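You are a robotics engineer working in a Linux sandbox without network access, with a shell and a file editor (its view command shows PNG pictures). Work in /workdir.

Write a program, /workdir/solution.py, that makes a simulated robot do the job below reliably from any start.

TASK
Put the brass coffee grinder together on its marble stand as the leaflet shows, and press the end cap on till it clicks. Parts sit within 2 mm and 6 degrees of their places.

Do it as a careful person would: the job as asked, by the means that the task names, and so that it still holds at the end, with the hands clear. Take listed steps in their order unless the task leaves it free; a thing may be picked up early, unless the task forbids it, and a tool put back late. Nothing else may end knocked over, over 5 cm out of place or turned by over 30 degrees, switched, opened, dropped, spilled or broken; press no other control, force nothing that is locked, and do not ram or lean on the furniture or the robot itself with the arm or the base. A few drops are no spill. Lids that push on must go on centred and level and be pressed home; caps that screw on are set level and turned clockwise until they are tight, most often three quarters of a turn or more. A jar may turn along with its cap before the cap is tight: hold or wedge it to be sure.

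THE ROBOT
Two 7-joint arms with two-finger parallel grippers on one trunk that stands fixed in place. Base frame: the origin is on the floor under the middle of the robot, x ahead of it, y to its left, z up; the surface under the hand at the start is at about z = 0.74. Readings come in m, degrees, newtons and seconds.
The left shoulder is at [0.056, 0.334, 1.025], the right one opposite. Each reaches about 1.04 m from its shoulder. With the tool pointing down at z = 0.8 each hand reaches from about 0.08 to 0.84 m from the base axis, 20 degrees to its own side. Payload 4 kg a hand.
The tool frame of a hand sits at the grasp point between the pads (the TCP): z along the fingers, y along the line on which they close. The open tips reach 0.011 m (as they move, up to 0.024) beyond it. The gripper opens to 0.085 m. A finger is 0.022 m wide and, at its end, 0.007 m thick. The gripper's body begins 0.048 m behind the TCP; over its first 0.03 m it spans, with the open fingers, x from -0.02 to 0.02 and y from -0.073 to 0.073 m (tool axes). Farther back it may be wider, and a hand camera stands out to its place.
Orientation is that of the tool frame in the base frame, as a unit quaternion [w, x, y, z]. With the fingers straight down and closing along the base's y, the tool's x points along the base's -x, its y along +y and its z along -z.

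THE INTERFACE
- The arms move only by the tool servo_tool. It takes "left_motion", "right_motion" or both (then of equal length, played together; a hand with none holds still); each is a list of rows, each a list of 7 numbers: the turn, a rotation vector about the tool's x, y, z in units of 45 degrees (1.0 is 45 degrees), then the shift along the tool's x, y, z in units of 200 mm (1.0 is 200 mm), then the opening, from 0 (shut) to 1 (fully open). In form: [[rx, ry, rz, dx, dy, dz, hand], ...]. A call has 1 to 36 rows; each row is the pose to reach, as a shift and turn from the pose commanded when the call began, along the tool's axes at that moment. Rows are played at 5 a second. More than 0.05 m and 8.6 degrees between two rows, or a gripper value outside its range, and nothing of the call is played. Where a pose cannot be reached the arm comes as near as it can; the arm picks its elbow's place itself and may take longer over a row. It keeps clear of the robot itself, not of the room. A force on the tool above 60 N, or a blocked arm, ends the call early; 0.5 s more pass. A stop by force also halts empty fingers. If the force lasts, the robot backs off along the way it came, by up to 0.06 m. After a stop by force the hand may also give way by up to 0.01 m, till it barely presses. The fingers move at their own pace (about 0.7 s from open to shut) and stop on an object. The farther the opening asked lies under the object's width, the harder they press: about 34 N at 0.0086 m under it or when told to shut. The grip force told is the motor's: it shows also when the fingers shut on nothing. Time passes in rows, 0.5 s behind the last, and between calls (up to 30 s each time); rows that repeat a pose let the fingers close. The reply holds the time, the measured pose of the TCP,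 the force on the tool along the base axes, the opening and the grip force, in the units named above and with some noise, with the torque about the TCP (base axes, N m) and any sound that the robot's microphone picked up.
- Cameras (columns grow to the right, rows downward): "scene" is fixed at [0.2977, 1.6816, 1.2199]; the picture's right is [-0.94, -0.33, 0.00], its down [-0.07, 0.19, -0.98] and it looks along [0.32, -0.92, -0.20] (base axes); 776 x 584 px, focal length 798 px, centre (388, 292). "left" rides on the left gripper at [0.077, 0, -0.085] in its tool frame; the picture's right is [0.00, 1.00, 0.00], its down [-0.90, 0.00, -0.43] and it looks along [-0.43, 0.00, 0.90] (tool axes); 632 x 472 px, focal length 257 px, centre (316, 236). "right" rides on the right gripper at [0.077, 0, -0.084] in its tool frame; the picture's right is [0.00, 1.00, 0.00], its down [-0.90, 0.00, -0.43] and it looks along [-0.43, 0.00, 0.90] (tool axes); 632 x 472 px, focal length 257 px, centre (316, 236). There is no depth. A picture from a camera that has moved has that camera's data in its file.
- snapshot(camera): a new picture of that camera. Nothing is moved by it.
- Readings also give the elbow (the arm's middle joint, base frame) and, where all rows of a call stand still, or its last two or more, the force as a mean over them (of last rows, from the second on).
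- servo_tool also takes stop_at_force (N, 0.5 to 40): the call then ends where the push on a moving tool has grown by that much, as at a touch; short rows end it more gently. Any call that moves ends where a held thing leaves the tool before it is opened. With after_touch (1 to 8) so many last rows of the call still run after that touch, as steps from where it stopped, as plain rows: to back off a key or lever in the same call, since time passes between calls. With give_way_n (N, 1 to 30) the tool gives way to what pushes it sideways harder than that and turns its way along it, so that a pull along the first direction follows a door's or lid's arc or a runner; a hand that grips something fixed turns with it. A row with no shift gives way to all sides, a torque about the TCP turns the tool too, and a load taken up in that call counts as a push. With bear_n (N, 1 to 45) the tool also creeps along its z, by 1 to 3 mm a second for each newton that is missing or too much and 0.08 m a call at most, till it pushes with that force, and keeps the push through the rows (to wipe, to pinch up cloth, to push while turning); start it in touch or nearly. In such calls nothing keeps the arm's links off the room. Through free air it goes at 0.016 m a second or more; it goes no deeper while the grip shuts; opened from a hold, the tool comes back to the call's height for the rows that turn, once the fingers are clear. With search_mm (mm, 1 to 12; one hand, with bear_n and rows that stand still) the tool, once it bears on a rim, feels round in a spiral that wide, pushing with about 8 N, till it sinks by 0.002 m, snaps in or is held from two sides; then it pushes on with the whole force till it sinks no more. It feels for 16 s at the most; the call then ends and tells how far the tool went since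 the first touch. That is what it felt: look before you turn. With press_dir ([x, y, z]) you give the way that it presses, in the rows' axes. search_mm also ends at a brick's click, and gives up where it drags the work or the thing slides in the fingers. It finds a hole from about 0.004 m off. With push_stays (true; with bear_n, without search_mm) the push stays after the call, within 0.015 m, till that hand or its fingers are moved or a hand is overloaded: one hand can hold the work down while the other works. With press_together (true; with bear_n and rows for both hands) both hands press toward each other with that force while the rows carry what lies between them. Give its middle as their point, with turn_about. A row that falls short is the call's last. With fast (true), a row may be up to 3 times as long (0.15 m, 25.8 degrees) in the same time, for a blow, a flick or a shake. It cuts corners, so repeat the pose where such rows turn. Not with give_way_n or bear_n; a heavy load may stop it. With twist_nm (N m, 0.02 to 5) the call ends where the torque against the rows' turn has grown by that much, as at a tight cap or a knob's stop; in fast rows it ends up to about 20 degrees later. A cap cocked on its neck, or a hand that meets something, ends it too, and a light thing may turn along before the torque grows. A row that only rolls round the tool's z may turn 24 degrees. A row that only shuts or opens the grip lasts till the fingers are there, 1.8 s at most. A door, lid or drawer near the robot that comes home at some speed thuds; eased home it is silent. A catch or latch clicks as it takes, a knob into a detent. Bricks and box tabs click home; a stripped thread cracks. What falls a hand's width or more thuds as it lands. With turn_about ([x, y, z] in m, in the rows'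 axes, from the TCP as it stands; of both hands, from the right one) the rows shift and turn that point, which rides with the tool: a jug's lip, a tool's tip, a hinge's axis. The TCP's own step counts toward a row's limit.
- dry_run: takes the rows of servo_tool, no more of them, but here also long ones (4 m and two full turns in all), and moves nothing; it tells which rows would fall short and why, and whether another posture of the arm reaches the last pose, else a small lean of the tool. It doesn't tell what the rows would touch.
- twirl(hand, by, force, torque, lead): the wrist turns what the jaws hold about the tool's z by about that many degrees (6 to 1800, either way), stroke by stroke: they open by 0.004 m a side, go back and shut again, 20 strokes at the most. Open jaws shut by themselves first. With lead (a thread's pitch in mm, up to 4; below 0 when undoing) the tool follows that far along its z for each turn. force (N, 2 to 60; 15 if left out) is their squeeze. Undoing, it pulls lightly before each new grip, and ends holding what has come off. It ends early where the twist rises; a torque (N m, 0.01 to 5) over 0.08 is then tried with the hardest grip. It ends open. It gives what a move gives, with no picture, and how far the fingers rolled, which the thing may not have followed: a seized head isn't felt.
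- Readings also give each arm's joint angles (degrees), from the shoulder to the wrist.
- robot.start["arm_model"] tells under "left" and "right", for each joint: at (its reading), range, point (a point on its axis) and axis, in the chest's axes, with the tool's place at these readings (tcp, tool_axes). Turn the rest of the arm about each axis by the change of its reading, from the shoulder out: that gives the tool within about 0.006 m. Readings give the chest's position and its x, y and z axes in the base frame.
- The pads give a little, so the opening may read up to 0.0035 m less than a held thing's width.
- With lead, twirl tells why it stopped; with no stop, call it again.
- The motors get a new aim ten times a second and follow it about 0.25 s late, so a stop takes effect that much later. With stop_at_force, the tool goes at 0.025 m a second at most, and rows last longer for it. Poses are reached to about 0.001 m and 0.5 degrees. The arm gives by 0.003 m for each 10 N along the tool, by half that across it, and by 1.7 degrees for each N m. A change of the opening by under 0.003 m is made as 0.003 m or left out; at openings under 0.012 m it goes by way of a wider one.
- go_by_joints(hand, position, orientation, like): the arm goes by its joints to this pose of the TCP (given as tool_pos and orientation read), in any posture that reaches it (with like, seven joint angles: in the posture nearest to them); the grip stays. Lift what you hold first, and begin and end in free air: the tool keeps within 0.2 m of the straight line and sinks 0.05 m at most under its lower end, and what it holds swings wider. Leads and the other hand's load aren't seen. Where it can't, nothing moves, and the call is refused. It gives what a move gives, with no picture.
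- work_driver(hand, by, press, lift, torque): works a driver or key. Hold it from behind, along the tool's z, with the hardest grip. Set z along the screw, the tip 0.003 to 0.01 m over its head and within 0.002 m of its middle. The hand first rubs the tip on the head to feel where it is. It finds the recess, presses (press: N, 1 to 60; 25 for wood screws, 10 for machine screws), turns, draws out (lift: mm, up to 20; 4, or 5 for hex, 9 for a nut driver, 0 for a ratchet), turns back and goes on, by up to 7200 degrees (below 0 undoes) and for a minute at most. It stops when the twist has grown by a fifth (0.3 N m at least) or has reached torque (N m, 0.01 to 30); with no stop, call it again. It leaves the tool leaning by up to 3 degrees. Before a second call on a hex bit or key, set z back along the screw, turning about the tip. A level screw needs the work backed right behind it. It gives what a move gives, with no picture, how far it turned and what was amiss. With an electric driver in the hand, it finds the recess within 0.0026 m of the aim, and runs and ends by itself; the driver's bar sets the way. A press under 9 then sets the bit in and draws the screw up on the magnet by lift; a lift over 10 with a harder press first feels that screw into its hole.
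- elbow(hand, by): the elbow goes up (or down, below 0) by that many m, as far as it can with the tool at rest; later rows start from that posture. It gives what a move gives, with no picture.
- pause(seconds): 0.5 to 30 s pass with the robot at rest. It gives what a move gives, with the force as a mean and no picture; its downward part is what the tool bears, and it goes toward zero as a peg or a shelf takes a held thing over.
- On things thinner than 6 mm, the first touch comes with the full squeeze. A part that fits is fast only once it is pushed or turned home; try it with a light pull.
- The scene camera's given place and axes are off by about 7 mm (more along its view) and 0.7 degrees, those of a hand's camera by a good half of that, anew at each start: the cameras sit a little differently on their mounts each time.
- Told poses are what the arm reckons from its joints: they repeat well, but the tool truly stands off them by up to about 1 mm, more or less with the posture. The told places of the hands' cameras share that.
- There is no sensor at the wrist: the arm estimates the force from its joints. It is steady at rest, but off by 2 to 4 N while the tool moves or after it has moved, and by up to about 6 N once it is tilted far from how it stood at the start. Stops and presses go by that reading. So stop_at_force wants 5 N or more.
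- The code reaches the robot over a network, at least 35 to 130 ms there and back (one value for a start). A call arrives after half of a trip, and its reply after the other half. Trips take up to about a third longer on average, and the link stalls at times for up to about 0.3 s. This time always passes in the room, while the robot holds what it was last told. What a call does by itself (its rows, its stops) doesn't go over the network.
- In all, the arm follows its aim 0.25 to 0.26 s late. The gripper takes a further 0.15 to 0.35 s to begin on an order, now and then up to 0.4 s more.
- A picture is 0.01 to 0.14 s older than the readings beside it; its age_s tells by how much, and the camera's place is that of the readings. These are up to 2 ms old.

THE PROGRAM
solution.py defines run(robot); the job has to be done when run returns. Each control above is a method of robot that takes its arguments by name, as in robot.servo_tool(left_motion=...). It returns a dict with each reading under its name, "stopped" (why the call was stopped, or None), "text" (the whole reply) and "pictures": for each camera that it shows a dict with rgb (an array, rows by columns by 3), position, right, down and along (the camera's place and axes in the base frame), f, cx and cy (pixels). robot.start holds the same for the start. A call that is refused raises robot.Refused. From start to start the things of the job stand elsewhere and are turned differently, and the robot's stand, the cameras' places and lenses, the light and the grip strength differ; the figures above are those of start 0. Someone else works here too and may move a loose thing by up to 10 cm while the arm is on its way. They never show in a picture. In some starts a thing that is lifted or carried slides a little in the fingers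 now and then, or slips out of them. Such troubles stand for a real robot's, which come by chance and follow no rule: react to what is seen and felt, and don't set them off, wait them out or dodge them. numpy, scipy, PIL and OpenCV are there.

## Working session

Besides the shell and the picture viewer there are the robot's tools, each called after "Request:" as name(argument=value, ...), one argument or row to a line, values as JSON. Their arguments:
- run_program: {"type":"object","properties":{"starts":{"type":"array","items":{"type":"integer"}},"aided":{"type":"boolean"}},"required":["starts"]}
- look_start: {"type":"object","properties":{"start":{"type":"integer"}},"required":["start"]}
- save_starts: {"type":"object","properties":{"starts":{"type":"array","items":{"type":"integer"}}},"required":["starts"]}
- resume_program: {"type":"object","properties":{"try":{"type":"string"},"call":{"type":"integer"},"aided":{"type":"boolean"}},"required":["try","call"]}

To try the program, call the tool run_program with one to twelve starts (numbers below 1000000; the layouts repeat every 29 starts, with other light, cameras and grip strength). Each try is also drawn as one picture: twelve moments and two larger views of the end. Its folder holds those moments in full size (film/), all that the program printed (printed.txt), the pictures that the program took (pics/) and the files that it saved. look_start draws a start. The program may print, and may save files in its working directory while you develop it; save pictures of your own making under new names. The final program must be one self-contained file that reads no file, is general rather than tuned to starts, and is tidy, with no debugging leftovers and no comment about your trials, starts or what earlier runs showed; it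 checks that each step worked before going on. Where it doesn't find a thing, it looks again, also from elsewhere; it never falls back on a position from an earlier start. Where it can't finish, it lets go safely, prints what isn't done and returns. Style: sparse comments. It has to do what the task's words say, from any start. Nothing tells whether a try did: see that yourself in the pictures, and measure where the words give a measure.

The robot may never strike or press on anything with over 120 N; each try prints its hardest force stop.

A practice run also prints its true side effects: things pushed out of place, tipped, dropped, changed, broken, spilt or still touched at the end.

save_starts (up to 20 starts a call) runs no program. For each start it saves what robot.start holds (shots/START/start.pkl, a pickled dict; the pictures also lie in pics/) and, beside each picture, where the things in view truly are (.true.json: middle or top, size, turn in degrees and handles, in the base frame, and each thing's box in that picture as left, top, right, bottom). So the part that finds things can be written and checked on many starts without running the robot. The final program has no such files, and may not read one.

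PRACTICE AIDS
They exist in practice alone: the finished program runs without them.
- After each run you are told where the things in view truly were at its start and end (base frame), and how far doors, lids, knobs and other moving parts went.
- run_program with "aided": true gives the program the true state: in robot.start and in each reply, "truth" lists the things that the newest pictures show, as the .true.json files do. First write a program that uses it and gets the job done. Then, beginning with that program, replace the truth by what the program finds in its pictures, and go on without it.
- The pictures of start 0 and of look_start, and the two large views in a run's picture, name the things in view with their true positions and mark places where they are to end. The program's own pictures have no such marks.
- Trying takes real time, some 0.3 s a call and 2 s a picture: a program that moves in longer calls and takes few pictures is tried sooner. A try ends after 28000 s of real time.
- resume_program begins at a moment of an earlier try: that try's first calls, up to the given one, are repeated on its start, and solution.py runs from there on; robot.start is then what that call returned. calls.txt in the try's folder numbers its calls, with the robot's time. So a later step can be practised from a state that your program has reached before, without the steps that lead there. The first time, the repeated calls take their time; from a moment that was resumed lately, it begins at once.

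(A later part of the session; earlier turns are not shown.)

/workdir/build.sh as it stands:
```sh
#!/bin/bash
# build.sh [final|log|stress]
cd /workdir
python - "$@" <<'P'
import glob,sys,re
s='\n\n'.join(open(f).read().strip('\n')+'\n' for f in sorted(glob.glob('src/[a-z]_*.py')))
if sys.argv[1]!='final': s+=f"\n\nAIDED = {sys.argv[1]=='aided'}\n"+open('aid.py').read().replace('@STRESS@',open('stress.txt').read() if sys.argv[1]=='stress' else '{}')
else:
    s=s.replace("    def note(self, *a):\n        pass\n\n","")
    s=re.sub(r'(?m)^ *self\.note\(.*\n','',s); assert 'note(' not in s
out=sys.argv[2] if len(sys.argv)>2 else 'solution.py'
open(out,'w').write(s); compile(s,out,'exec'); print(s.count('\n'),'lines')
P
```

```bash
cd /workdir && cat src/j_job.py
```

```text
# Measuring and assembling

LOW_SLANTS = ((20, 35), (30, 25), (20, 50), (35, 10))
HOVER = 0.007
PROBES = np.vstack([0 * EX, 1.4 * MM * toward(np.array([0, 180, 60, 240, 120, 300]))])


class Gauge(Finder):
    """Measures a held part and its seat, with both cameras where it can."""

    def watches(self, arm, target):
        camera = arm.tool @ arm.mount
        return np.linalg.norm(target - camera.p) < 0.31 and angle(target - camera.p, camera.axis) < 26

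    def watchers(self, arm, step):
        return [arm] + [self.other(arm)] * bool(self.watches(self.other(arm), self.mouth(step)))

    def mouth(self, step):
        return self.things[STAND].p + np.mean([entry for _, entry in step.guides]) * EZ

    def watch_seat(self, arm, step, seated, postures):
        """Has the other hand's camera look across the seat, if there is room for it."""
        tool, helper, target = seated @ arm.in_hand.inverse(), self.other(arm), self.mouth(step)
        busy = [(tool + self.clear_height(step) * EZ, step.width, postures[0]), (tool, step.wide, postures[2]),
                (tool.back(BACK_OFF), step.wide, postures[3])]
        across = unit(flat(target - tool.to_world(arm.mount.p)))
        sight = unit(target - helper.tool.to_world(helper.mount.p))
        points = np.vstack([self.hand_points(tool, width) for tool, width, _ in busy])
        if not (self.watches(helper, target) and abs(unit(flat(sight)) @ across) < 0.65 and -0.6 < sight[2] < -0.15
                and self.gap(helper.tool, FULL_OPEN, points) > 0.015 and self.apart(helper, helper.q, postures)):
            self.view_from(helper, target, (0.19, 0.23, 0.28), LOW_SLANTS, across, busy)
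        elif helper.opening < FULL_OPEN:
            self.grip(helper, FULL_OPEN)

    def fit_held(self, arm, views, reach, in_hand=None):
        """The held part's score and pose; it can have slid, or turned between the pads."""
        in_hand = in_hand or arm.in_hand
        part, axes, others, expected = arm.held.part, arm.tool.R, self.occluders(), arm.tool @ in_hand
        pivot = in_hand.to_local(EZ * 0.015)
        free = np.vstack([freedom([2, 0.5, 2], [1, 5], 1, axes), freedom(0, 0, 6 * (part is CRANK), expected.R)])
        shifts, options = grid((reach, 0, reach), 0.6, axes), []
        for degrees in (0, -3, 3, -6, 6, -11, 11, -17, 17)[:5 if reach < 5 else None]:
            turned = moved(expected, np.r_[0, 0, 0, np.radians(degrees) * axes[:, 1]], expected.to_world(pivot))
            scores = slide(views, [(part, turned)], shifts, others) * (1 - 0.006 * abs(degrees))
            scores *= 1 - 0.03 * np.linalg.norm(shifts, axis=1) / MM
            options.append((scores.max(), turned + shifts[scores.argmax()]))
        pose = fit(views, part, best_of(options)[1], free, others, (2.5, 2, 1.5), pivot, expected)
        return max(support(views, part, pose, others), default=0), pose

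    def measure_hold(self, arm):
        """Sees how the part sits in the hand; where it isn't as it was, tries every place along it."""
        view, grip = self.look(arm), arm.held
        score, pose = self.fit_held(arm, [view], reach=8)
        self.note('hold', round(score, 2), (pose.p - (arm.tool @ arm.in_hand).p) @ arm.tool.R * 1000, np.degrees(rotvec(pose.R @ (arm.tool @ arm.in_hand).R.T)) @ arm.tool.R)
        if score < 0.38:
            pads = (fingertip(grip.width) - 0.009) * EZ
            holds = [Pose(pads - R @ (grip.at + z * EZ), R) for z in np.arange(0.002, grip.part.height, 0.009)
                     for R in spin(EY, [0, -28, 28]) @ arm.in_hand.R]
            better, far = best_of([self.fit_held(arm, [view], 8, hold) for hold in holds])
            self.note('  wide', round(better, 2), (far.p - (arm.tool @ arm.in_hand).p) * 1000, angle(far.axis, (arm.tool @ arm.in_hand).axis))
            if better > score + 0.07:
                arm.in_hand = arm.tool.inverse() @ far
            if better > score + 0.07 or grip.part not in self.dropped:
                raise Slid(f"the {grip.part.name} has slid in the fingers")
        if score > 0.25:
            arm.in_hand = arm.tool.inverse() @ pose
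        return view

    def tell_bearing_side(self, arm, view):
        """A bearing's two sides differ but little; one that has fallen may lie on either."""
        part, shifts, options = arm.held.part, grid((2, 2, 1), 0.5), []
        for side in (Pose(), Pose(part.height * EZ, spin(EX, 180))):
            pose = arm.tool @ arm.in_hand @ side
            pose = pose + shifts[slide([view], [(part, pose)], shifts).argmax()]
            pose = fit([view], part, pose, freedom(1, 2), reaches=(2, 1.5, 1.5))
            bias = (0.005 if part in self.dropped else 0.06) * (pose.tilt < 90)
            options.append((sum(support([view], part, pose)) + bias, side))
        self.note('side', [round(float(score), 3) for score, _ in options])
        arm.in_hand = arm.in_hand @ best_of(options)[1]

    def assembly(self):
        return [(part, self.things[part]) for part in [STAND] + self.placed if part is not CRANK]

    def watch(self, arm, step):
        """Pictures of the seat, and whether they show the assembly; notes it if that has been moved a little."""
        views, shifts = [self.look(watcher) for watcher in self.watchers(arm, step)], grid((24, 24, 0), 1.5)
        scores = slide(views, self.assembly(), shifts, self.occluders() + [(step.part, arm.tool @ arm.in_hand)], 1.5)
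        shift, seen = shifts[scores.argmax()], scores.max() > 0.15
        self.note('  watch', round(scores.max(), 2), shift * 1000)
        if seen and np.linalg.norm(shift) > 3.5 * MM:
            self.remember(STAND, self.things[STAND] + shift)
        return views, seen

    def register(self, view, level, others):
        """How far from its known place a view shows the assembly near a level, and how clearly."""
        items = [(part, pose) for part, pose in self.assembly() if pose.p[2] + part.height > level - 0.07]
        shifts = grid((7, 7, 3), 1)
        scores = slide([view], items, shifts, others) * (1 - shifts ** 2 @ [1, 1, 4] / 0.02 ** 2)
        shifts = shifts[scores.argmax()] + grid((1, 1, 0.7), 0.33)
        scores = slide([view], items, shifts, others, 0.5) * (1 - shifts ** 2 @ [1, 1, 4] / 0.02 ** 2)
        return shifts[scores.argmax()], scores.max()

    def find_mouth(self, view, guide, level, others):
        """Where a view shows the guide's axis at a level; None where it doesn't show the assembly."""
        shift, score = self.register(view, level, others)
        pose, shifts, slender = self.things[guide] + shift, grid((2, 2, 0), 0.5), guide is SPINDLE
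        pivot = (level - self.things[guide].p[2]) * EZ
        scores = slide([view], [(guide, pose)], shifts, others) * (1 - (shifts ** 2).sum(1) / 0.005 ** 2)
        free = freedom([1, 1, 0.1], 0.3 * slender, 5 * slender)
        mouth = fit([view], guide, pose + shifts[scores.argmax()], free, others, (2, 1.5), pivot, pose).to_world(pivot)
        self.note('  mouth', shift * 1000, round(score, 2), (mouth - pose.to_world(pivot)) * 1000)
        return mouth if score > 0.2 else None

    def compare(self, arm, step, guide, entry):
        """Sees where the guide's mouth is and, from that, where the held part is. Returns the seat."""
        views, level, expected = self.watch(arm, step)[0], self.things[STAND].p[2] + entry, arm.tool @ arm.in_hand
        others = self.occluders() + [(step.part, expected)]
        seen = [(view, own) for view in views if (own := self.find_mouth(view, guide, level, others)) is not None]
        if not seen:
            raise StandMoved(f"the seat of the {step.part.name} is not to be seen")
        mouth = seen[0][1]
        score, held = self.fit_held(arm, [view.shifted(mouth - own) for view, own in seen], reach=4)
        self.note('  held', round(score, 2), (held.p - expected.p) * 1000)
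        if score > 0.3:
            arm.in_hand = arm.tool.inverse() @ held
        else:
            self.measure_hold(arm)
        return mouth + (step.seat - entry) * EZ

    def off_axis(self, arm, step):
        """How far the held part is from the stand's axis; each camera tells that across its line of sight."""
        views, stand, held = self.watch(arm, step)[0], self.things[STAND], arm.tool @ arm.in_hand
        others, sides, offsets = self.occluders() + [(step.part, held)], [0.1 * EX, 0.1 * EY], [0, 0]
        for view in views:
            foot = spot_near(view, STAND, stand, grid((6, 6, 3), 1), others)
            part = foot and spot_near(view, step.part, held + (foot.p - stand.p), grid((2.5, 2.5, 1.5), 0.5), others)
            if part and np.linalg.norm(flat(part.p - foot.p)) < 4 * MM:
                sides.append(unit(np.cross(EZ, part.p - view.camera.p)))
                offsets.append(sides[-1] @ (part.p - foot.p))
        return np.linalg.lstsq(np.array(sides), offsets, rcond=None)[0]

    def inspect(self, arm, step):
        """How far a part that is let go is over its seat, tilted and turned; None where it isn't seen."""
        part, others, views = step.part, self.occluders(), []
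        seated = self.things[part]
        for watcher in self.watchers(arm, step):
            view = self.look(watcher)
            shift, clearness = self.register(view, seated.p[2], others)
            views += [view.shifted(-shift)] * int(clearness > 0.2)
        shifts, options = grid((0.7, 0.7, 7), 0.7) + 5 * MM * EZ, []
        for yaw in np.arange(-30, 31, 3) if part is CRANK else [0]:
            pose = Pose(seated.p, seated.R @ spin(EZ, yaw) @ spin(EY, 4 * (part is CRANK)))
            scores = slide(views, [(part, pose)], shifts, others) * (1 - 20 * np.abs(shifts[:, 2]))
            options.append((scores.max(), pose + shifts[scores.argmax()]))
        free = freedom([0.7, 0.7, 3], 3, 4 * (part is CRANK))
        pose = fit(views, part, best_of(options)[1], free, others, (3, 2, 1.5), 0 * EZ)
        score = max(support(views, part, pose, others), default=0)
        self.note('  inspect', len(views), round(score, 2), (pose.p - seated.p) * 1000, round(pose.tilt, 1), round(bearing(pose.R[:, 0]), 1))
        if score > 0.28:
            return pose.p[2] - seated.p[2], pose.tilt, wrap(bearing(pose.R[:, 0]) - bearing(seated.R[:, 0]))
        return None


class Job(Gauge):
    def close_on(self, arm, grip, grasp, pose):
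        tool = pose @ grasp
        self.move(arm, tool.back(0.022))
        left = self.feel(arm, tool, force=8, step=0.005)
        if left < 3 * MM:
            self.grip(arm, 0)
        if left >= 3 * MM or abs(arm.width - grip.width + MM) > 3.5 * MM:
            self.note('grasp', left, arm.width)
            self.grip(arm, grip.wide)
            self.move(arm, arm.tool.back(BACK_OFF))
            raise Trouble(f"the fingers did not close on the {grip.part.name}")
        arm.held, arm.in_hand = grip, arm.tool.inverse() @ pose
        arm.in_hand.p[1] -= arm.in_hand.to_world(grip.at + grip.band.mean() * EZ)[1]
        self.forget(grip.part)

    def let_go(self, arm, way=BACK_OFF):
        grip, arm.held = arm.held, None
        self.grip(arm, grip.width + 0.014)
        with contextlib.suppress(Trouble):
            self.move(arm, arm.tool.back(way), step=0.02)

    def lift(self, arm, step, least=0.0):
        """Raises the hand by so much at least; over the stand, till its part is clear of what stands there."""
        if self.over_stand((arm.tool @ arm.in_hand).p):
            least = max(least, step.seat + self.clear_height(step) + 0.012 - self.height(arm))
        self.move(arm, arm.tool + least * EZ, step=0.012)

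    def bring_in(self, arm):
        """Takes a part that lay near the table's edge well over the table."""
        way = 0.1 - self.table_room(arm.tool.p)
        goal = arm.tool + way * unit(flat(self.things[BOARD].p - arm.tool.p))
        if way > 0.01 and self.gap(goal, arm.width, self.obstacles(), (arm.held.part, arm.in_hand)) > 0.02:
            self.make_room(arm, goal)
            self.move(arm, goal, step=0.02)

    def fetch(self, step):
        """Picks the part up and returns the hand; None where the part has fallen right onto its seat."""
        for _ in range(5):
            pose = self.locate(step.part)
            if np.linalg.norm(pose.p - self.seat(step).p) < 3 * MM and pose.tilt < 5:
                self.remember(step.part, Pose(self.seat(step).p, spin(EZ, -90)))
                self.placed.append(step.part)
                return None
            plan = self.plan_grasp(step, pose)
            if plan is None:
                self.shove(step.part, pose)
                continue
            arm, grip, grasp, near, posture = plan
            self.note('plan', step.part.name, arm.name, grip is step, round(angle(grasp.axis, -EZ)), posture.round())
            self.tried.append((arm, near.R))
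            arm.opening = grip.wide
            self.make_room(arm, near, pose @ grasp, pose @ grasp + 0.04 * EZ)
            self.travel(arm, near, posture)
            seen = self.confirm(step.part, arm)
            if seen and np.linalg.norm(seen.p - pose.p) < 0.008 and angle(seen.axis, pose.axis) < 8:
                if step.part is not CRANK:
                    seen = Pose(seen.p, swing(pose.axis, seen.axis) @ pose.R)
                self.close_on(arm, grip, grasp, seen)
                self.lift(arm, step, 0.04)
                self.bring_in(arm)
                view = self.measure_hold(arm)
                if step.part in (BLACK, COPPER):
                    self.tell_bearing_side(arm, view)
                return arm
        raise Trouble(f"the {step.part.name} is never where it was last seen")

    def shove(self, part, pose):
        try:
            if self.over_stand(pose.p):
                raise Trouble(f"the {part.name} hangs where it cannot be grasped")
            arm, path, posture = self.shoving(part, pose)
            self.note('shove', part.name, arm.name, (path[2].p - path[1].p) * 1000, round(angle(path[0].axis, -EZ)))
            seen = self.approach(arm, part, path, posture)
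            if seen and self.feel(arm, path[1] + flat(seen.p - pose.p), step=0.005) < 3 * MM:
                self.feel(arm, path[2] + flat(seen.p - pose.p), force=10, step=0.005)
                self.last_seen[part] = seen.p + (path[2].p - path[1].p)
            self.move(arm, arm.tool.back(BACK_OFF))
        finally:
            self.forget(part)

    def approach(self, arm, shape, path, posture):
        """Goes to the start of a path and shuts the fingers; returns the thing's pose if it is still there."""
        arm.opening, pose = FULL_OPEN, self.things[shape]
        self.make_room(arm, *path)
        self.travel(arm, path[0], posture)
        seen = self.confirm(shape, arm)
        self.grip(arm, 0)
        return seen if seen and np.linalg.norm(seen.p - pose.p) < 0.008 else None

    def hand_over(self, giver, step):
        """Passes the part to the other hand in a grasp that will do for the seat; returns that hand, or None."""
        way, taker = self.passing(step, self.takeovers(step), giver, giver.held, giver.in_hand), self.other(giver)
< truncated lines 257-264 >
...aker, pose @ grasp.back(2 * BACK_OFF), taking)
        self.move(taker, giver.tool @ giver.in_hand @ grasp.back(0.04))
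        self.check_hold(giver)
        score, pose = self.fit_held(giver, [self.look(taker)], reach=4)
        self.note('offered', round(score, 2), (pose.p - (giver.tool @ giver.in_hand).p) * 1000)
        self.close_on(taker, step, grasp, pose if score > 0.25 else giver.tool @ giver.in_hand)
        self.let_go(giver, 2 * BACK_OFF)
        self.check_hold(taker)
        self.measure_hold(taker)
        return taker

    def put_down(self, arm):
        grip = arm.held
        way = self.resting(self.free_spots(grip, arm.tool.p)[:60:6], arm, grip, arm.in_hand)
        if way is None:
            raise Trouble(f"there is no place to put the {grip.part.name} down")
        _, pose, postures = way
        self.make_room(arm, pose @ arm.in_hand.inverse())
        self.travel(arm, (pose + 0.04 * EZ) @ arm.in_hand.inverse(), postures[0])
        with contextlib.suppress(Slid):
            self.measure_hold(arm)
        self.feel(arm, pose @ arm.in_hand.inverse())
        self.remember(grip.part, arm.tool @ arm.in_hand)
        self.dropped.add(grip.part)
        self.let_go(arm)

    def height(self, arm):
        """How far the held part's foot is over the stand's."""
        return (arm.tool @ arm.in_hand).p[2] - self.things[STAND].p[2]

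    def push(self, arm, depth):
        """Pushes straight down, ever harder, till the tool has sunk so far or something clicks; then eases off."""
        start, aim = arm.tool.p, arm.tool.p
        for _ in range(32):
            if self.clicked or arm.tool.p[2] < start[2] - depth or arm.force[2] > 50:
                break
            shift = 0.7 * flat(start - arm.tool.p) - 2 * MM * EZ
            aim = aim + shift
            if self.servo(arm, arm.rows([arm.tool + shift], 0.01, 2))["stopped"]:
                aim = arm.tool.p
                break
            self.note('   push', (arm.tool.p - start) * 1000, arm.force)
        self.servo(arm, arm.rows([arm.tool + (arm.tool.p - aim)], 0.004, 2))
        self.note('   eased', (arm.tool.p - start) * 1000, arm.force)
        self.check_hold(arm)

    def holding(self, arm, seated, height):
        """The tool pose that has the part in line with its seat, at a height over the stand's foot."""
        return (seated + (height - arm.held.seat) * EZ) @ arm.in_hand.inverse()

    def align(self, arm, seated, guide, entry):
        """Hovers over the guide's mouth until the part is in line with it; returns the seated pose."""
        for look in range(3):
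            seated = Pose(self.compare(arm, arm.held, guide, entry), seated.R)
            held, goal = arm.tool @ arm.in_hand, self.holding(arm, seated, entry + 0.004)
            self.note('align', guide.name, (held.p - seated.p - (entry - arm.held.seat) * EZ) * 1000, round(held.tilt, 1))
            if look and np.linalg.norm(flat(held.p - seated.p)) < 0.6 * MM and held.tilt < 1.5:
                break
            self.move(arm, goal)
            if np.linalg.norm(flat(goal.p - arm.tool.p)) > 0.35 * MM:
                self.move(arm, goal)
            self.note('  moved', (arm.tool.p - goal.p) * 1000)
        return seated

    def enter(self, arm, tries, entry):
        """Dips the part at one seated pose after another till it goes in; returns that pose, or None."""
        for k, seated in enumerate(tries):
            if k:
                self.move(arm, arm.tool + 0.003 * EZ)
                self.move(arm, self.holding(arm, seated, entry + 0.003))
            goal = self.holding(arm, seated, max(entry - 0.0045, arm.held.seat + arm.held.drop))
            self.feel(arm, goal, step=0.002)
            self.note('entered', k, round((self.height(arm) - entry) * 1000, 1), (arm.tool.p - goal.p) * 1000)
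            if self.height(arm) < entry - 2.2 * MM:
                return seated
        return None

    def lower(self, arm, step, seated):
        """Brings the part down from guide to guide, as far as it goes; returns the seated pose."""
        self.clicked, home = False, step.seat + step.drop
        for guide, entry in step.guides:
            if self.height(arm) > entry:
                if self.feel(arm, self.holding(arm, seated, entry + HOVER), step=0.005) > 3 * MM:
                    return seated
                aligned = self.align(arm, seated, guide, entry)
                seated = self.enter(arm, [aligned + probe for probe in PROBES], entry)
                if seated is None:
                    return aligned
        if step.part is CRANK:
            turned = [Pose(seated.p, seated.R @ spin(EZ, yaw)) for yaw in (0, 16, -16, 32, -32, 45)]
            self.enter(arm, turned, SQUARE)
        self.feel(arm, self.holding(arm, seated, home), step=0.002)
        self.note('lowered', round((self.height(arm) - step.seat) * 1000, 1), arm.force)
        if step.part is CAP or self.height(arm) > home + 1.5 * MM:
            self.push(arm, self.height(arm) - home + (2.5 if step.part is CAP else 1) * MM)
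            self.note('pushed', round((self.height(arm) - step.seat) * 1000, 1), arm.force)
        return seated

    def insert(self, arm, step):
        way = arm.held is step and self.seating(arm, step, arm.in_hand)
        if not way:
            taker = self.hand_over(arm, step)
            way, arm = taker and self.seating(taker, step, taker.in_hand), taker or arm
        if not way:
            return self.put_down(arm)
        _, seated, postures = way
        seated, clear = seated - step.drop * EZ, self.clear_height(step)
        self.watch_seat(arm, step, seated, postures)
        self.make_room(arm, *[(seated + rise * EZ) @ arm.in_hand.inverse() for rise in (0, clear / 2)])
        self.travel(arm, (seated + (clear + 0.012) * EZ) @ arm.in_hand.inverse(), postures[0])
        self.measure_hold(arm)
        if not self.watch(arm, step)[1]:
            raise StandMoved("the stand is not where it was")
        seated = Pose(self.seat(step).p, seated.R)
        self.move(arm, (seated + (clear + 0.005) * EZ) @ arm.in_hand.inverse())
        try:
            self.settle(arm, step, seated)
        except Trouble:
            if not arm.held:
                self.grip(arm, step.width + 0.014)
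            self.lift(arm, step)
            raise

    def centre(self, arm, step):
        """Shifts the part within its play to the stand's axis, so that the play doesn't add up in the stack."""
        off = self.off_axis(arm, step)
        goal = arm.tool - unit(off) * min(np.linalg.norm(off), 1.5 * MM)
        for _ in range(3):
            if np.linalg.norm(flat(goal.p - arm.tool.p)) > 0.3 * MM:
                self.move(arm, goal)
        self.note('centre', off * 1000, (arm.tool.p - goal.p) * 1000, arm.force)

    def settle(self, arm, step, seated):
        """Sets the part on its seat and lets go; where it stays high, lifts it a little and tries again."""
        for attempt in range(4):
            seated = self.lower(arm, step, seated)
            if self.height(arm) < step.seat + step.drop + (4 if step.part is CAP else 1.8) * MM:
                if step.part in BODY:
                    self.centre(arm, step)
                grasp, released = arm.in_hand.inverse(), arm.tool @ arm.in_hand
                self.remember(step.part, Pose(self.seat(step).p, seated.R))
                self.let_go(arm)
                seen = self.inspect(arm, step)
                if seen is None:
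                    self.lose(step.part, seated.p)
                    raise Trouble(f"the {step.part.name} is not to be seen on its seat")
                high, tilt, _ = seen
                if step.part is CAP or (high < 2.5 * MM and tilt < 8) or attempt > 1:
                    self.placed.append(step.part)
                    if step.part in (CRANK, CAP):
                        self.aim_crank(arm)
                    return
                self.close_on(arm, step, grasp, Pose(seated.p + high * EZ, released.R))
            above = [entry for _, entry in step.guides if entry > self.height(arm) - 0.004]
            self.move(arm, arm.tool + (min(above, default=self.height(arm)) + HOVER - self.height(arm)) * EZ, step=0.01)
            self.measure_hold(arm)
        raise Trouble(f"the {step.part.name} does not go down on its seat")

    def aim_crank(self, arm):
        """Where the crank points amiss, leads its knob round between loose fingers, on past its play, and back."""
        knob, loose, play, way = SPARE_GRIPS[CRANK], 0.003, 12.0, 0
        for _ in range(4):
            seen = self.inspect(arm, CRANK_STEP)
            if seen is None:
                break
            yaw = seen[2]
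            if abs(yaw) < 2.5:
                return
            seated, play, way = self.things[CRANK], np.clip(play - way * yaw, 0, 20), -np.sign(yaw)
            poses = [Pose(seated.p, spin(EZ, t) @ seated.R) for t in (*np.linspace(yaw, way * play, 5), 0)]
            grasps = [Pose(knob.at + 0.012 * EZ - fingertip(knob.width) * R[:, 2], R)
                      for R in (leaning(heading, lean) for heading in (0, 180) for lean in (0, 25, 50))]
            paths = [[poses[0] @ grasp.back(BACK_OFF)] + [pose @ grasp for pose in poses] for grasp in grasps]
            arm, path, posture = self.easiest(paths, knob.wide, self.obstacles(CRANK))
            self.note('aim', arm.name, yaw, play, round(angle(path[0].axis, -EZ)))
            arm.opening = knob.wide
            self.make_room(arm, *path)
            self.travel(arm, path[0], posture)
            if self.feel(arm, path[1], step=0.005) < 3 * MM:
                self.grip(arm, knob.width + loose)
                self.move(arm, *path[2:], step=0.003)
                self.grip(arm, knob.wide)
            self.move(arm, arm.tool.back(BACK_OFF), step=0.02)
        print("The crank may still point amiss.")

    def press_cap(self):
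        """Presses on the cap with shut fingertips."""
        top = self.things[CAP].to_world((CAP.height + fingertip(0)) * EZ)
        paths = [[Pose(top + rise * EZ, leaning(heading, 0)) for rise in (0.04, 0.015)] for heading in HEADINGS]
        arm, path, posture = self.easiest(paths, 0, self.obstacles())
        arm.opening = 0
        self.make_room(arm, *path)
        self.travel(arm, path[0], posture)
        self.feel(arm, Pose(top, path[0].R))
        self.push(arm, arm.tool.p[2] - top[2] + 4 * MM)
        self.move(arm, path[0])

    def fit_part(self, step):
        self.tried, slid = [], False
        for attempt in range(12):
            try:
                self.level_stand()
                arm = next((a for a in self.arms if a.held), None)
                if arm and (slid or attempt % 3 == 2):
                    slid = False
                    self.put_down(arm)
                elif arm := arm or self.fetch(step):
                    self.insert(arm, step)
            except Trouble as trouble:
                print("Trying again:", trouble)
                slid = isinstance(trouble, Slid)
                if isinstance(trouble, StandMoved):
                    self.forget(STAND)
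            if step.part in self.placed:
                return
        raise Trouble(f"the {step.part.name} could not be fitted")

    def level_stand(self):
        """Draws a stand that rests on the board's edge wholly onto the board, or off it, by its recess."""
        for attempt in range(5):
            stand = self.locate(STAND)
            depth, outward = self.board_edge(stand.p)
            if self.placed or (stand.tilt < 2 and not -STAND.radius + MM < depth < 0.012):
                for arm in self.arms:
                    arm.middle = stand.p[1]
                return self.remember(STAND, Pose([*stand.p[:2], self.ground(stand.p)]))
            for arm in self.arms:
                if arm.held:
                    self.put_down(arm)
            ends = [stand.p + (depth - goal) * outward for goal in (0.015, -STAND.radius - 0.005 - 0.002 * attempt)]
            points = self.obstacles(STAND, BOARD)[:, :2]
            costs = [np.linalg.norm(end - stand.p) + (np.linalg.norm(points - end[:2], axis=1).min() < 0.066)
                     for end in ends]
            self.note('drag', stand.p * 1000, stand.tilt, depth, costs)
            self.drag_stand(stand, ends[int(np.argmin(costs))])
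        raise Trouble("the stand does not stand level")

    def drag_stand(self, stand, end):
        way, tip = unit(flat(end - stand.p)), fingertip(0)
        first = stand.to_world(0.019 * EZ)
        last = np.r_[end[:2], self.ground(end) + (0.019 if self.ground(end) > TABLE else 0.024)] + 0.0165 * way
        tools = [Pose(first - tip * R[:, 2], R) for R in (leaning(h, lean) for lean in (0, 10) for h in HEADINGS)]
        paths = [[tool + 0.06 * EZ, tool, tool + (last - first)] for tool in tools]
        self.forget(STAND)  # it goes along, so it is not in the way
        arm, path, posture = self.easiest(paths, 0, self.obstacles())
        self.remember(STAND, stand)
        seen = self.approach(arm, STAND, path, posture)
        if seen and self.feel(arm, path[1] + (seen.p - stand.p), step=0.005) < 3 * MM:
            aim = arm.tool.p
            for _ in range(4):
                aim = aim + (path[2].p - arm.tool.p)
                left = self.feel(arm, path[2], force=20)
                self.note('dragged', left, arm.force)
                if left < 1.5 * MM or np.linalg.norm(aim - arm.tool.p) > 0.02:
                    break
            self.move(arm, arm.tool + (arm.tool.p - aim) - 0.005 * way)
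            self.remember(STAND, Pose(np.r_[end[:2], self.ground(end)]))
        if seen:
            self.move(arm, arm.tool + 0.07 * EZ)
            self.grip(arm, FULL_OPEN)
            self.confirm(STAND, arm)

    def work(self):
        self.survey()
        for step in STEPS:
            self.fit_part(step)
        for _ in range(2):
            if not self.clicked:
                self.press_cap()
        if not self.clicked:
            raise Trouble("the end cap has not clicked")

    def withdraw(self, arm):
        """Puts down what the hand holds, on a free spot or else right below, and takes the hand clear."""
        with contextlib.suppress(Trouble):
            if arm.held:
                self.put_down(arm)
        with contextlib.suppress(Trouble):
            if arm.held:
                self.feel(arm, arm.tool + (TABLE - arm.tool.p[2]) * EZ)
                self.let_go(arm)
        with contextlib.suppress(Trouble):
            arm.opening = 0 if arm.held else FULL_OPEN
            self.park(arm)


def run(robot):
    job = Job(robot)
    try:
        job.work()
    except Trouble as trouble:
        missing = [step.part.name for step in STEPS if step.part not in job.placed]
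        print(f"Not finished: {trouble}. Parts not fitted: {', '.join(missing) or 'none'}.")
    finally:
        for arm in job.arms:
            job.withdraw(arm)
```

```bash
cd /workdir && ./build.sh log && cat aid.py | head -80 && cat summ.py
```

```text
2249 lines
import pickle as _pickle, time as _time, traceback as _tb, builtins as _b
np.set_printoptions(precision=1, suppress=True, linewidth=200)
ORDER = [STAND] + [step.part for step in STEPS]
_NAMES = dict(zip(['marble stand','grinder cup','black bearing','burr spindle','burr ring','grinder barrel','copper bearing','domed lid','red collar','grinder crank','end cap'], ORDER))
_notes = open('notes.txt', 'w')
class Logged(Job):
    def __init__(self, robot):
        self.truth = {}; self.clock = 0; self.log = []; self.tag = ''; self.ncall = 0
        outer = self
        class R:
            Refused = robot.Refused; start = robot.start
            def __getattr__(s, name):
                def f(**k):
                    try: r = getattr(robot, name)(**k)
                    except robot.Refused as e:
                        outer.note('  refused', name, str(e)[:300]); raise
                    outer.ncall += 1
                    outer.clock = r.get('clock', outer.clock); outer.seen(r)
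                    if name != 'dry_run' and (r.get('stopped') or any('reach' in key and 'every row' not in key for key in r) or r.get('heard')):
                        outer.note('  reply', name, r.get('stopped'), [(key, r[key]) for key in r if not key.startswith(('left_','right_','chest','pictures','truth','text','clock','stopped'))])
                    return r
                return f
        super().__init__(R()); self.seen(robot.start)
    def seen(self, r):
        t = r.get('truth') or []
        self.fresh = {x['name']: x for x in (t if isinstance(t, list) else t['things'])}
        self.truth.update(self.fresh)
    def note(self, *a):
        if a[0] == 'compare':
            _, view, guide, held, gs, hs = a
            a = ('  cmp', 'guide', guide*1000, 'held-guide', (held.p-guide)*1000, 'axis', np.degrees(held.axis[:2]), 'scores %.2f %.2f' % (gs, hs))
        if a[0] == 'search': a = (*a[:2], [(s, (p*1000).round().astype(int).tolist()) for s, p in a[2]])
        _b.print(f'[{self.ncall} {self.clock:.0f}s]', *a, file=_notes, flush=True)
    def look(self, arm):
        v = super().look(arm)
        self.log.append(dict(n=self.ncall, tag=[f.name for f in _tb.extract_stack()[-4:-1]], arm=arm.name, png=cv2.imencode('.png', v.rgb)[1], f=v.f,
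            cam=(v.camera.p, v.camera.R), hands=[(t.p, t.R, w) for t, w in v.hands], truth=dict(self.fresh),
            things={s.name: (p.p, p.R) for s, p in self.things.items()}, placed=[s.name for s in self.placed],
            held=[(a.name, a.held.part.name, a.in_hand.p, a.in_hand.R) for a in self.arms if a.held]))
        return v
    def park(self, arm):
        self.note('park', arm.name); super().park(arm)
    def inspect(self, arm, step):
        r = super().inspect(arm, step)
        key = [k for k, s in _NAMES.items() if s is step.part][0]; t = self.truth.get(key); s = self.truth.get('marble stand')
        if t and s: self.note('TRUE', key, (np.array(t['centre'])-s['centre'])[:2]*1000, 'z %.0f' % ((t['foot_top_z'][0]-s['foot_top_z'][0]-step.seat)*1000), 'tilt', t['tilt'], 'yaw', t['yaw'])
        return r
    def call(self, *a, **k):
        if self.errors > MAX_ERRORS: raise KeyboardInterrupt
        return super().call(*a, **k)
    errors = 0
    def fit_part(self, step):
        self.note('=====', step.part.name)
        super().fit_part(step)
    skew = 0; soft = False; drops = {}
    def insert(self, arm, step):
        key = next((k for k in self.drops if step.part.name.startswith(k)), None)
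        way = key and arm.held is step and self.seating(arm, step, arm.in_hand)
        if way:
            r, b, h = self.drops.pop(key); self.note('DROP', key, r, b, h)
            pose = Pose(self.things[STAND].p + r * MM * toward(b) + (self.clear_height(step) + step.seat + 0.012) * EZ, way[1].R)
            self.travel(arm, pose @ arm.in_hand.inverse())
            for _ in range(30):
                if pose.p[2] > self.things[STAND].p[2] + h * MM and self.gap((pose + -0.01 * EZ) @ arm.in_hand.inverse(), step.wide, self.obstacles(), (step.part, arm.in_hand)) > 0.003: pose = pose + -0.01 * EZ
            self.move(arm, pose @ arm.in_hand.inverse()); self.grip(arm, step.width + 0.012); self.call('pause', seconds=1.0); arm.width = 0; self.check_hold(arm)
        super().insert(arm, step)
    mids = ()
    def align(self, arm, seated, guide, entry):
        key = next((k for k in self.mids if arm.held.part.name.startswith(k)), None)
        if key:
            self.mids.remove(key); self.note('DROP mid', key)
            self.grip(arm, arm.held.width + 0.014); self.call('pause', seconds=1.0); arm.width = 0; self.check_hold(arm)
        return super().align(arm, seated, guide, entry)
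    def choose_grasp(self, step, pose, destination):
        key = [k for k, s in _NAMES.items() if s is step.part][0]; t = self.truth.get(key)
        if t and destination == self.seating: self.note('POSE', step.part.name, 'tilt %.0f true %s' % (pose.tilt, t['tilt']), (pose.to_world(step.part.middle) - t['centre']) * 1000)
        return super().choose_grasp(step, pose, destination)
    def close_on(self, arm, step, *a):
        super().close_on(arm, step, *a)
        if step.part is SPINDLE and self.skew: arm.in_hand = arm.in_hand @ Pose(R=spin(EZ, self.skew)); self.skew = 0
import re,sys,glob
for p in sorted(glob.glob(f'runs/{sys.argv[1]}/notes.txt')):
    out=[]; al=0; push=None
    for l in open(p):
        l=re.sub(r'^\[\d+ \d+s\] ','',l.rstrip()); w=l.split()
        if not w: continue
        if w[0]=='align': al+=1; continue
        if w[0]=='push': push=(push or 0)+1; last=l; continue
        if w[0]=='eased': out.append(f"P{push}/{last.split()[-1].strip(']') if push else 0}N"); push=None; continue
        if w[0]=='=====': out.append('|'+w[1][:4]); al=0
        elif w[0]=='plan': out.append(('' if 'True' in w else '*')+('L' if 'left' in w else 'R')+w[w.index('True' if 'True' in w else 'False')+1])
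        elif w[0]=='lowered': out.append(f'a{al}>{float(w[1]):.0f}'); al=0
        elif w[0]=='entered' and (w[1]!='0'): out.append(f'e{w[1]}')
        elif w[0]=='pushed': out.append(f'>{float(w[1]):.0f}')
        elif w[0]=='TROUBLE': out.append('!'+('slip' if 'slipped' in l else 'grasp' if 'close on' in l else 'unseen' if 'to be seen' in l else 'ref' if 'refused' in l else l[8:]))
        elif w[0]=='TRUE':
            m=re.search(r'\[(.*)\] z (\S+) tilt (\S+) yaw (\S+)',l); x,y=map(float,m[1].split()); z,t,yaw=float(m[2]),float(m[3]),float(m[4])
            if 'crank' in l: out.append(f'yaw{yaw:.0f}')
            elif 'spindle' in l and abs((yaw+45)%90-45)>3: out.append(f'yaw{yaw:.0f}')
            if 'crank' not in l and (max(abs(x),abs(y))>2.1 or abs(z)>1.1 or t>2): out.append(f'TRUE({x:.0f},{y:.0f},{z:.0f},t{t:.0f})')
        elif w[0] in ('shove','aim','DROP','handover'): out.append(w[0])
        elif w[0]=='drag': out.append('drag')
    print(p.split('/')[1][4:],' '.join(out))
```

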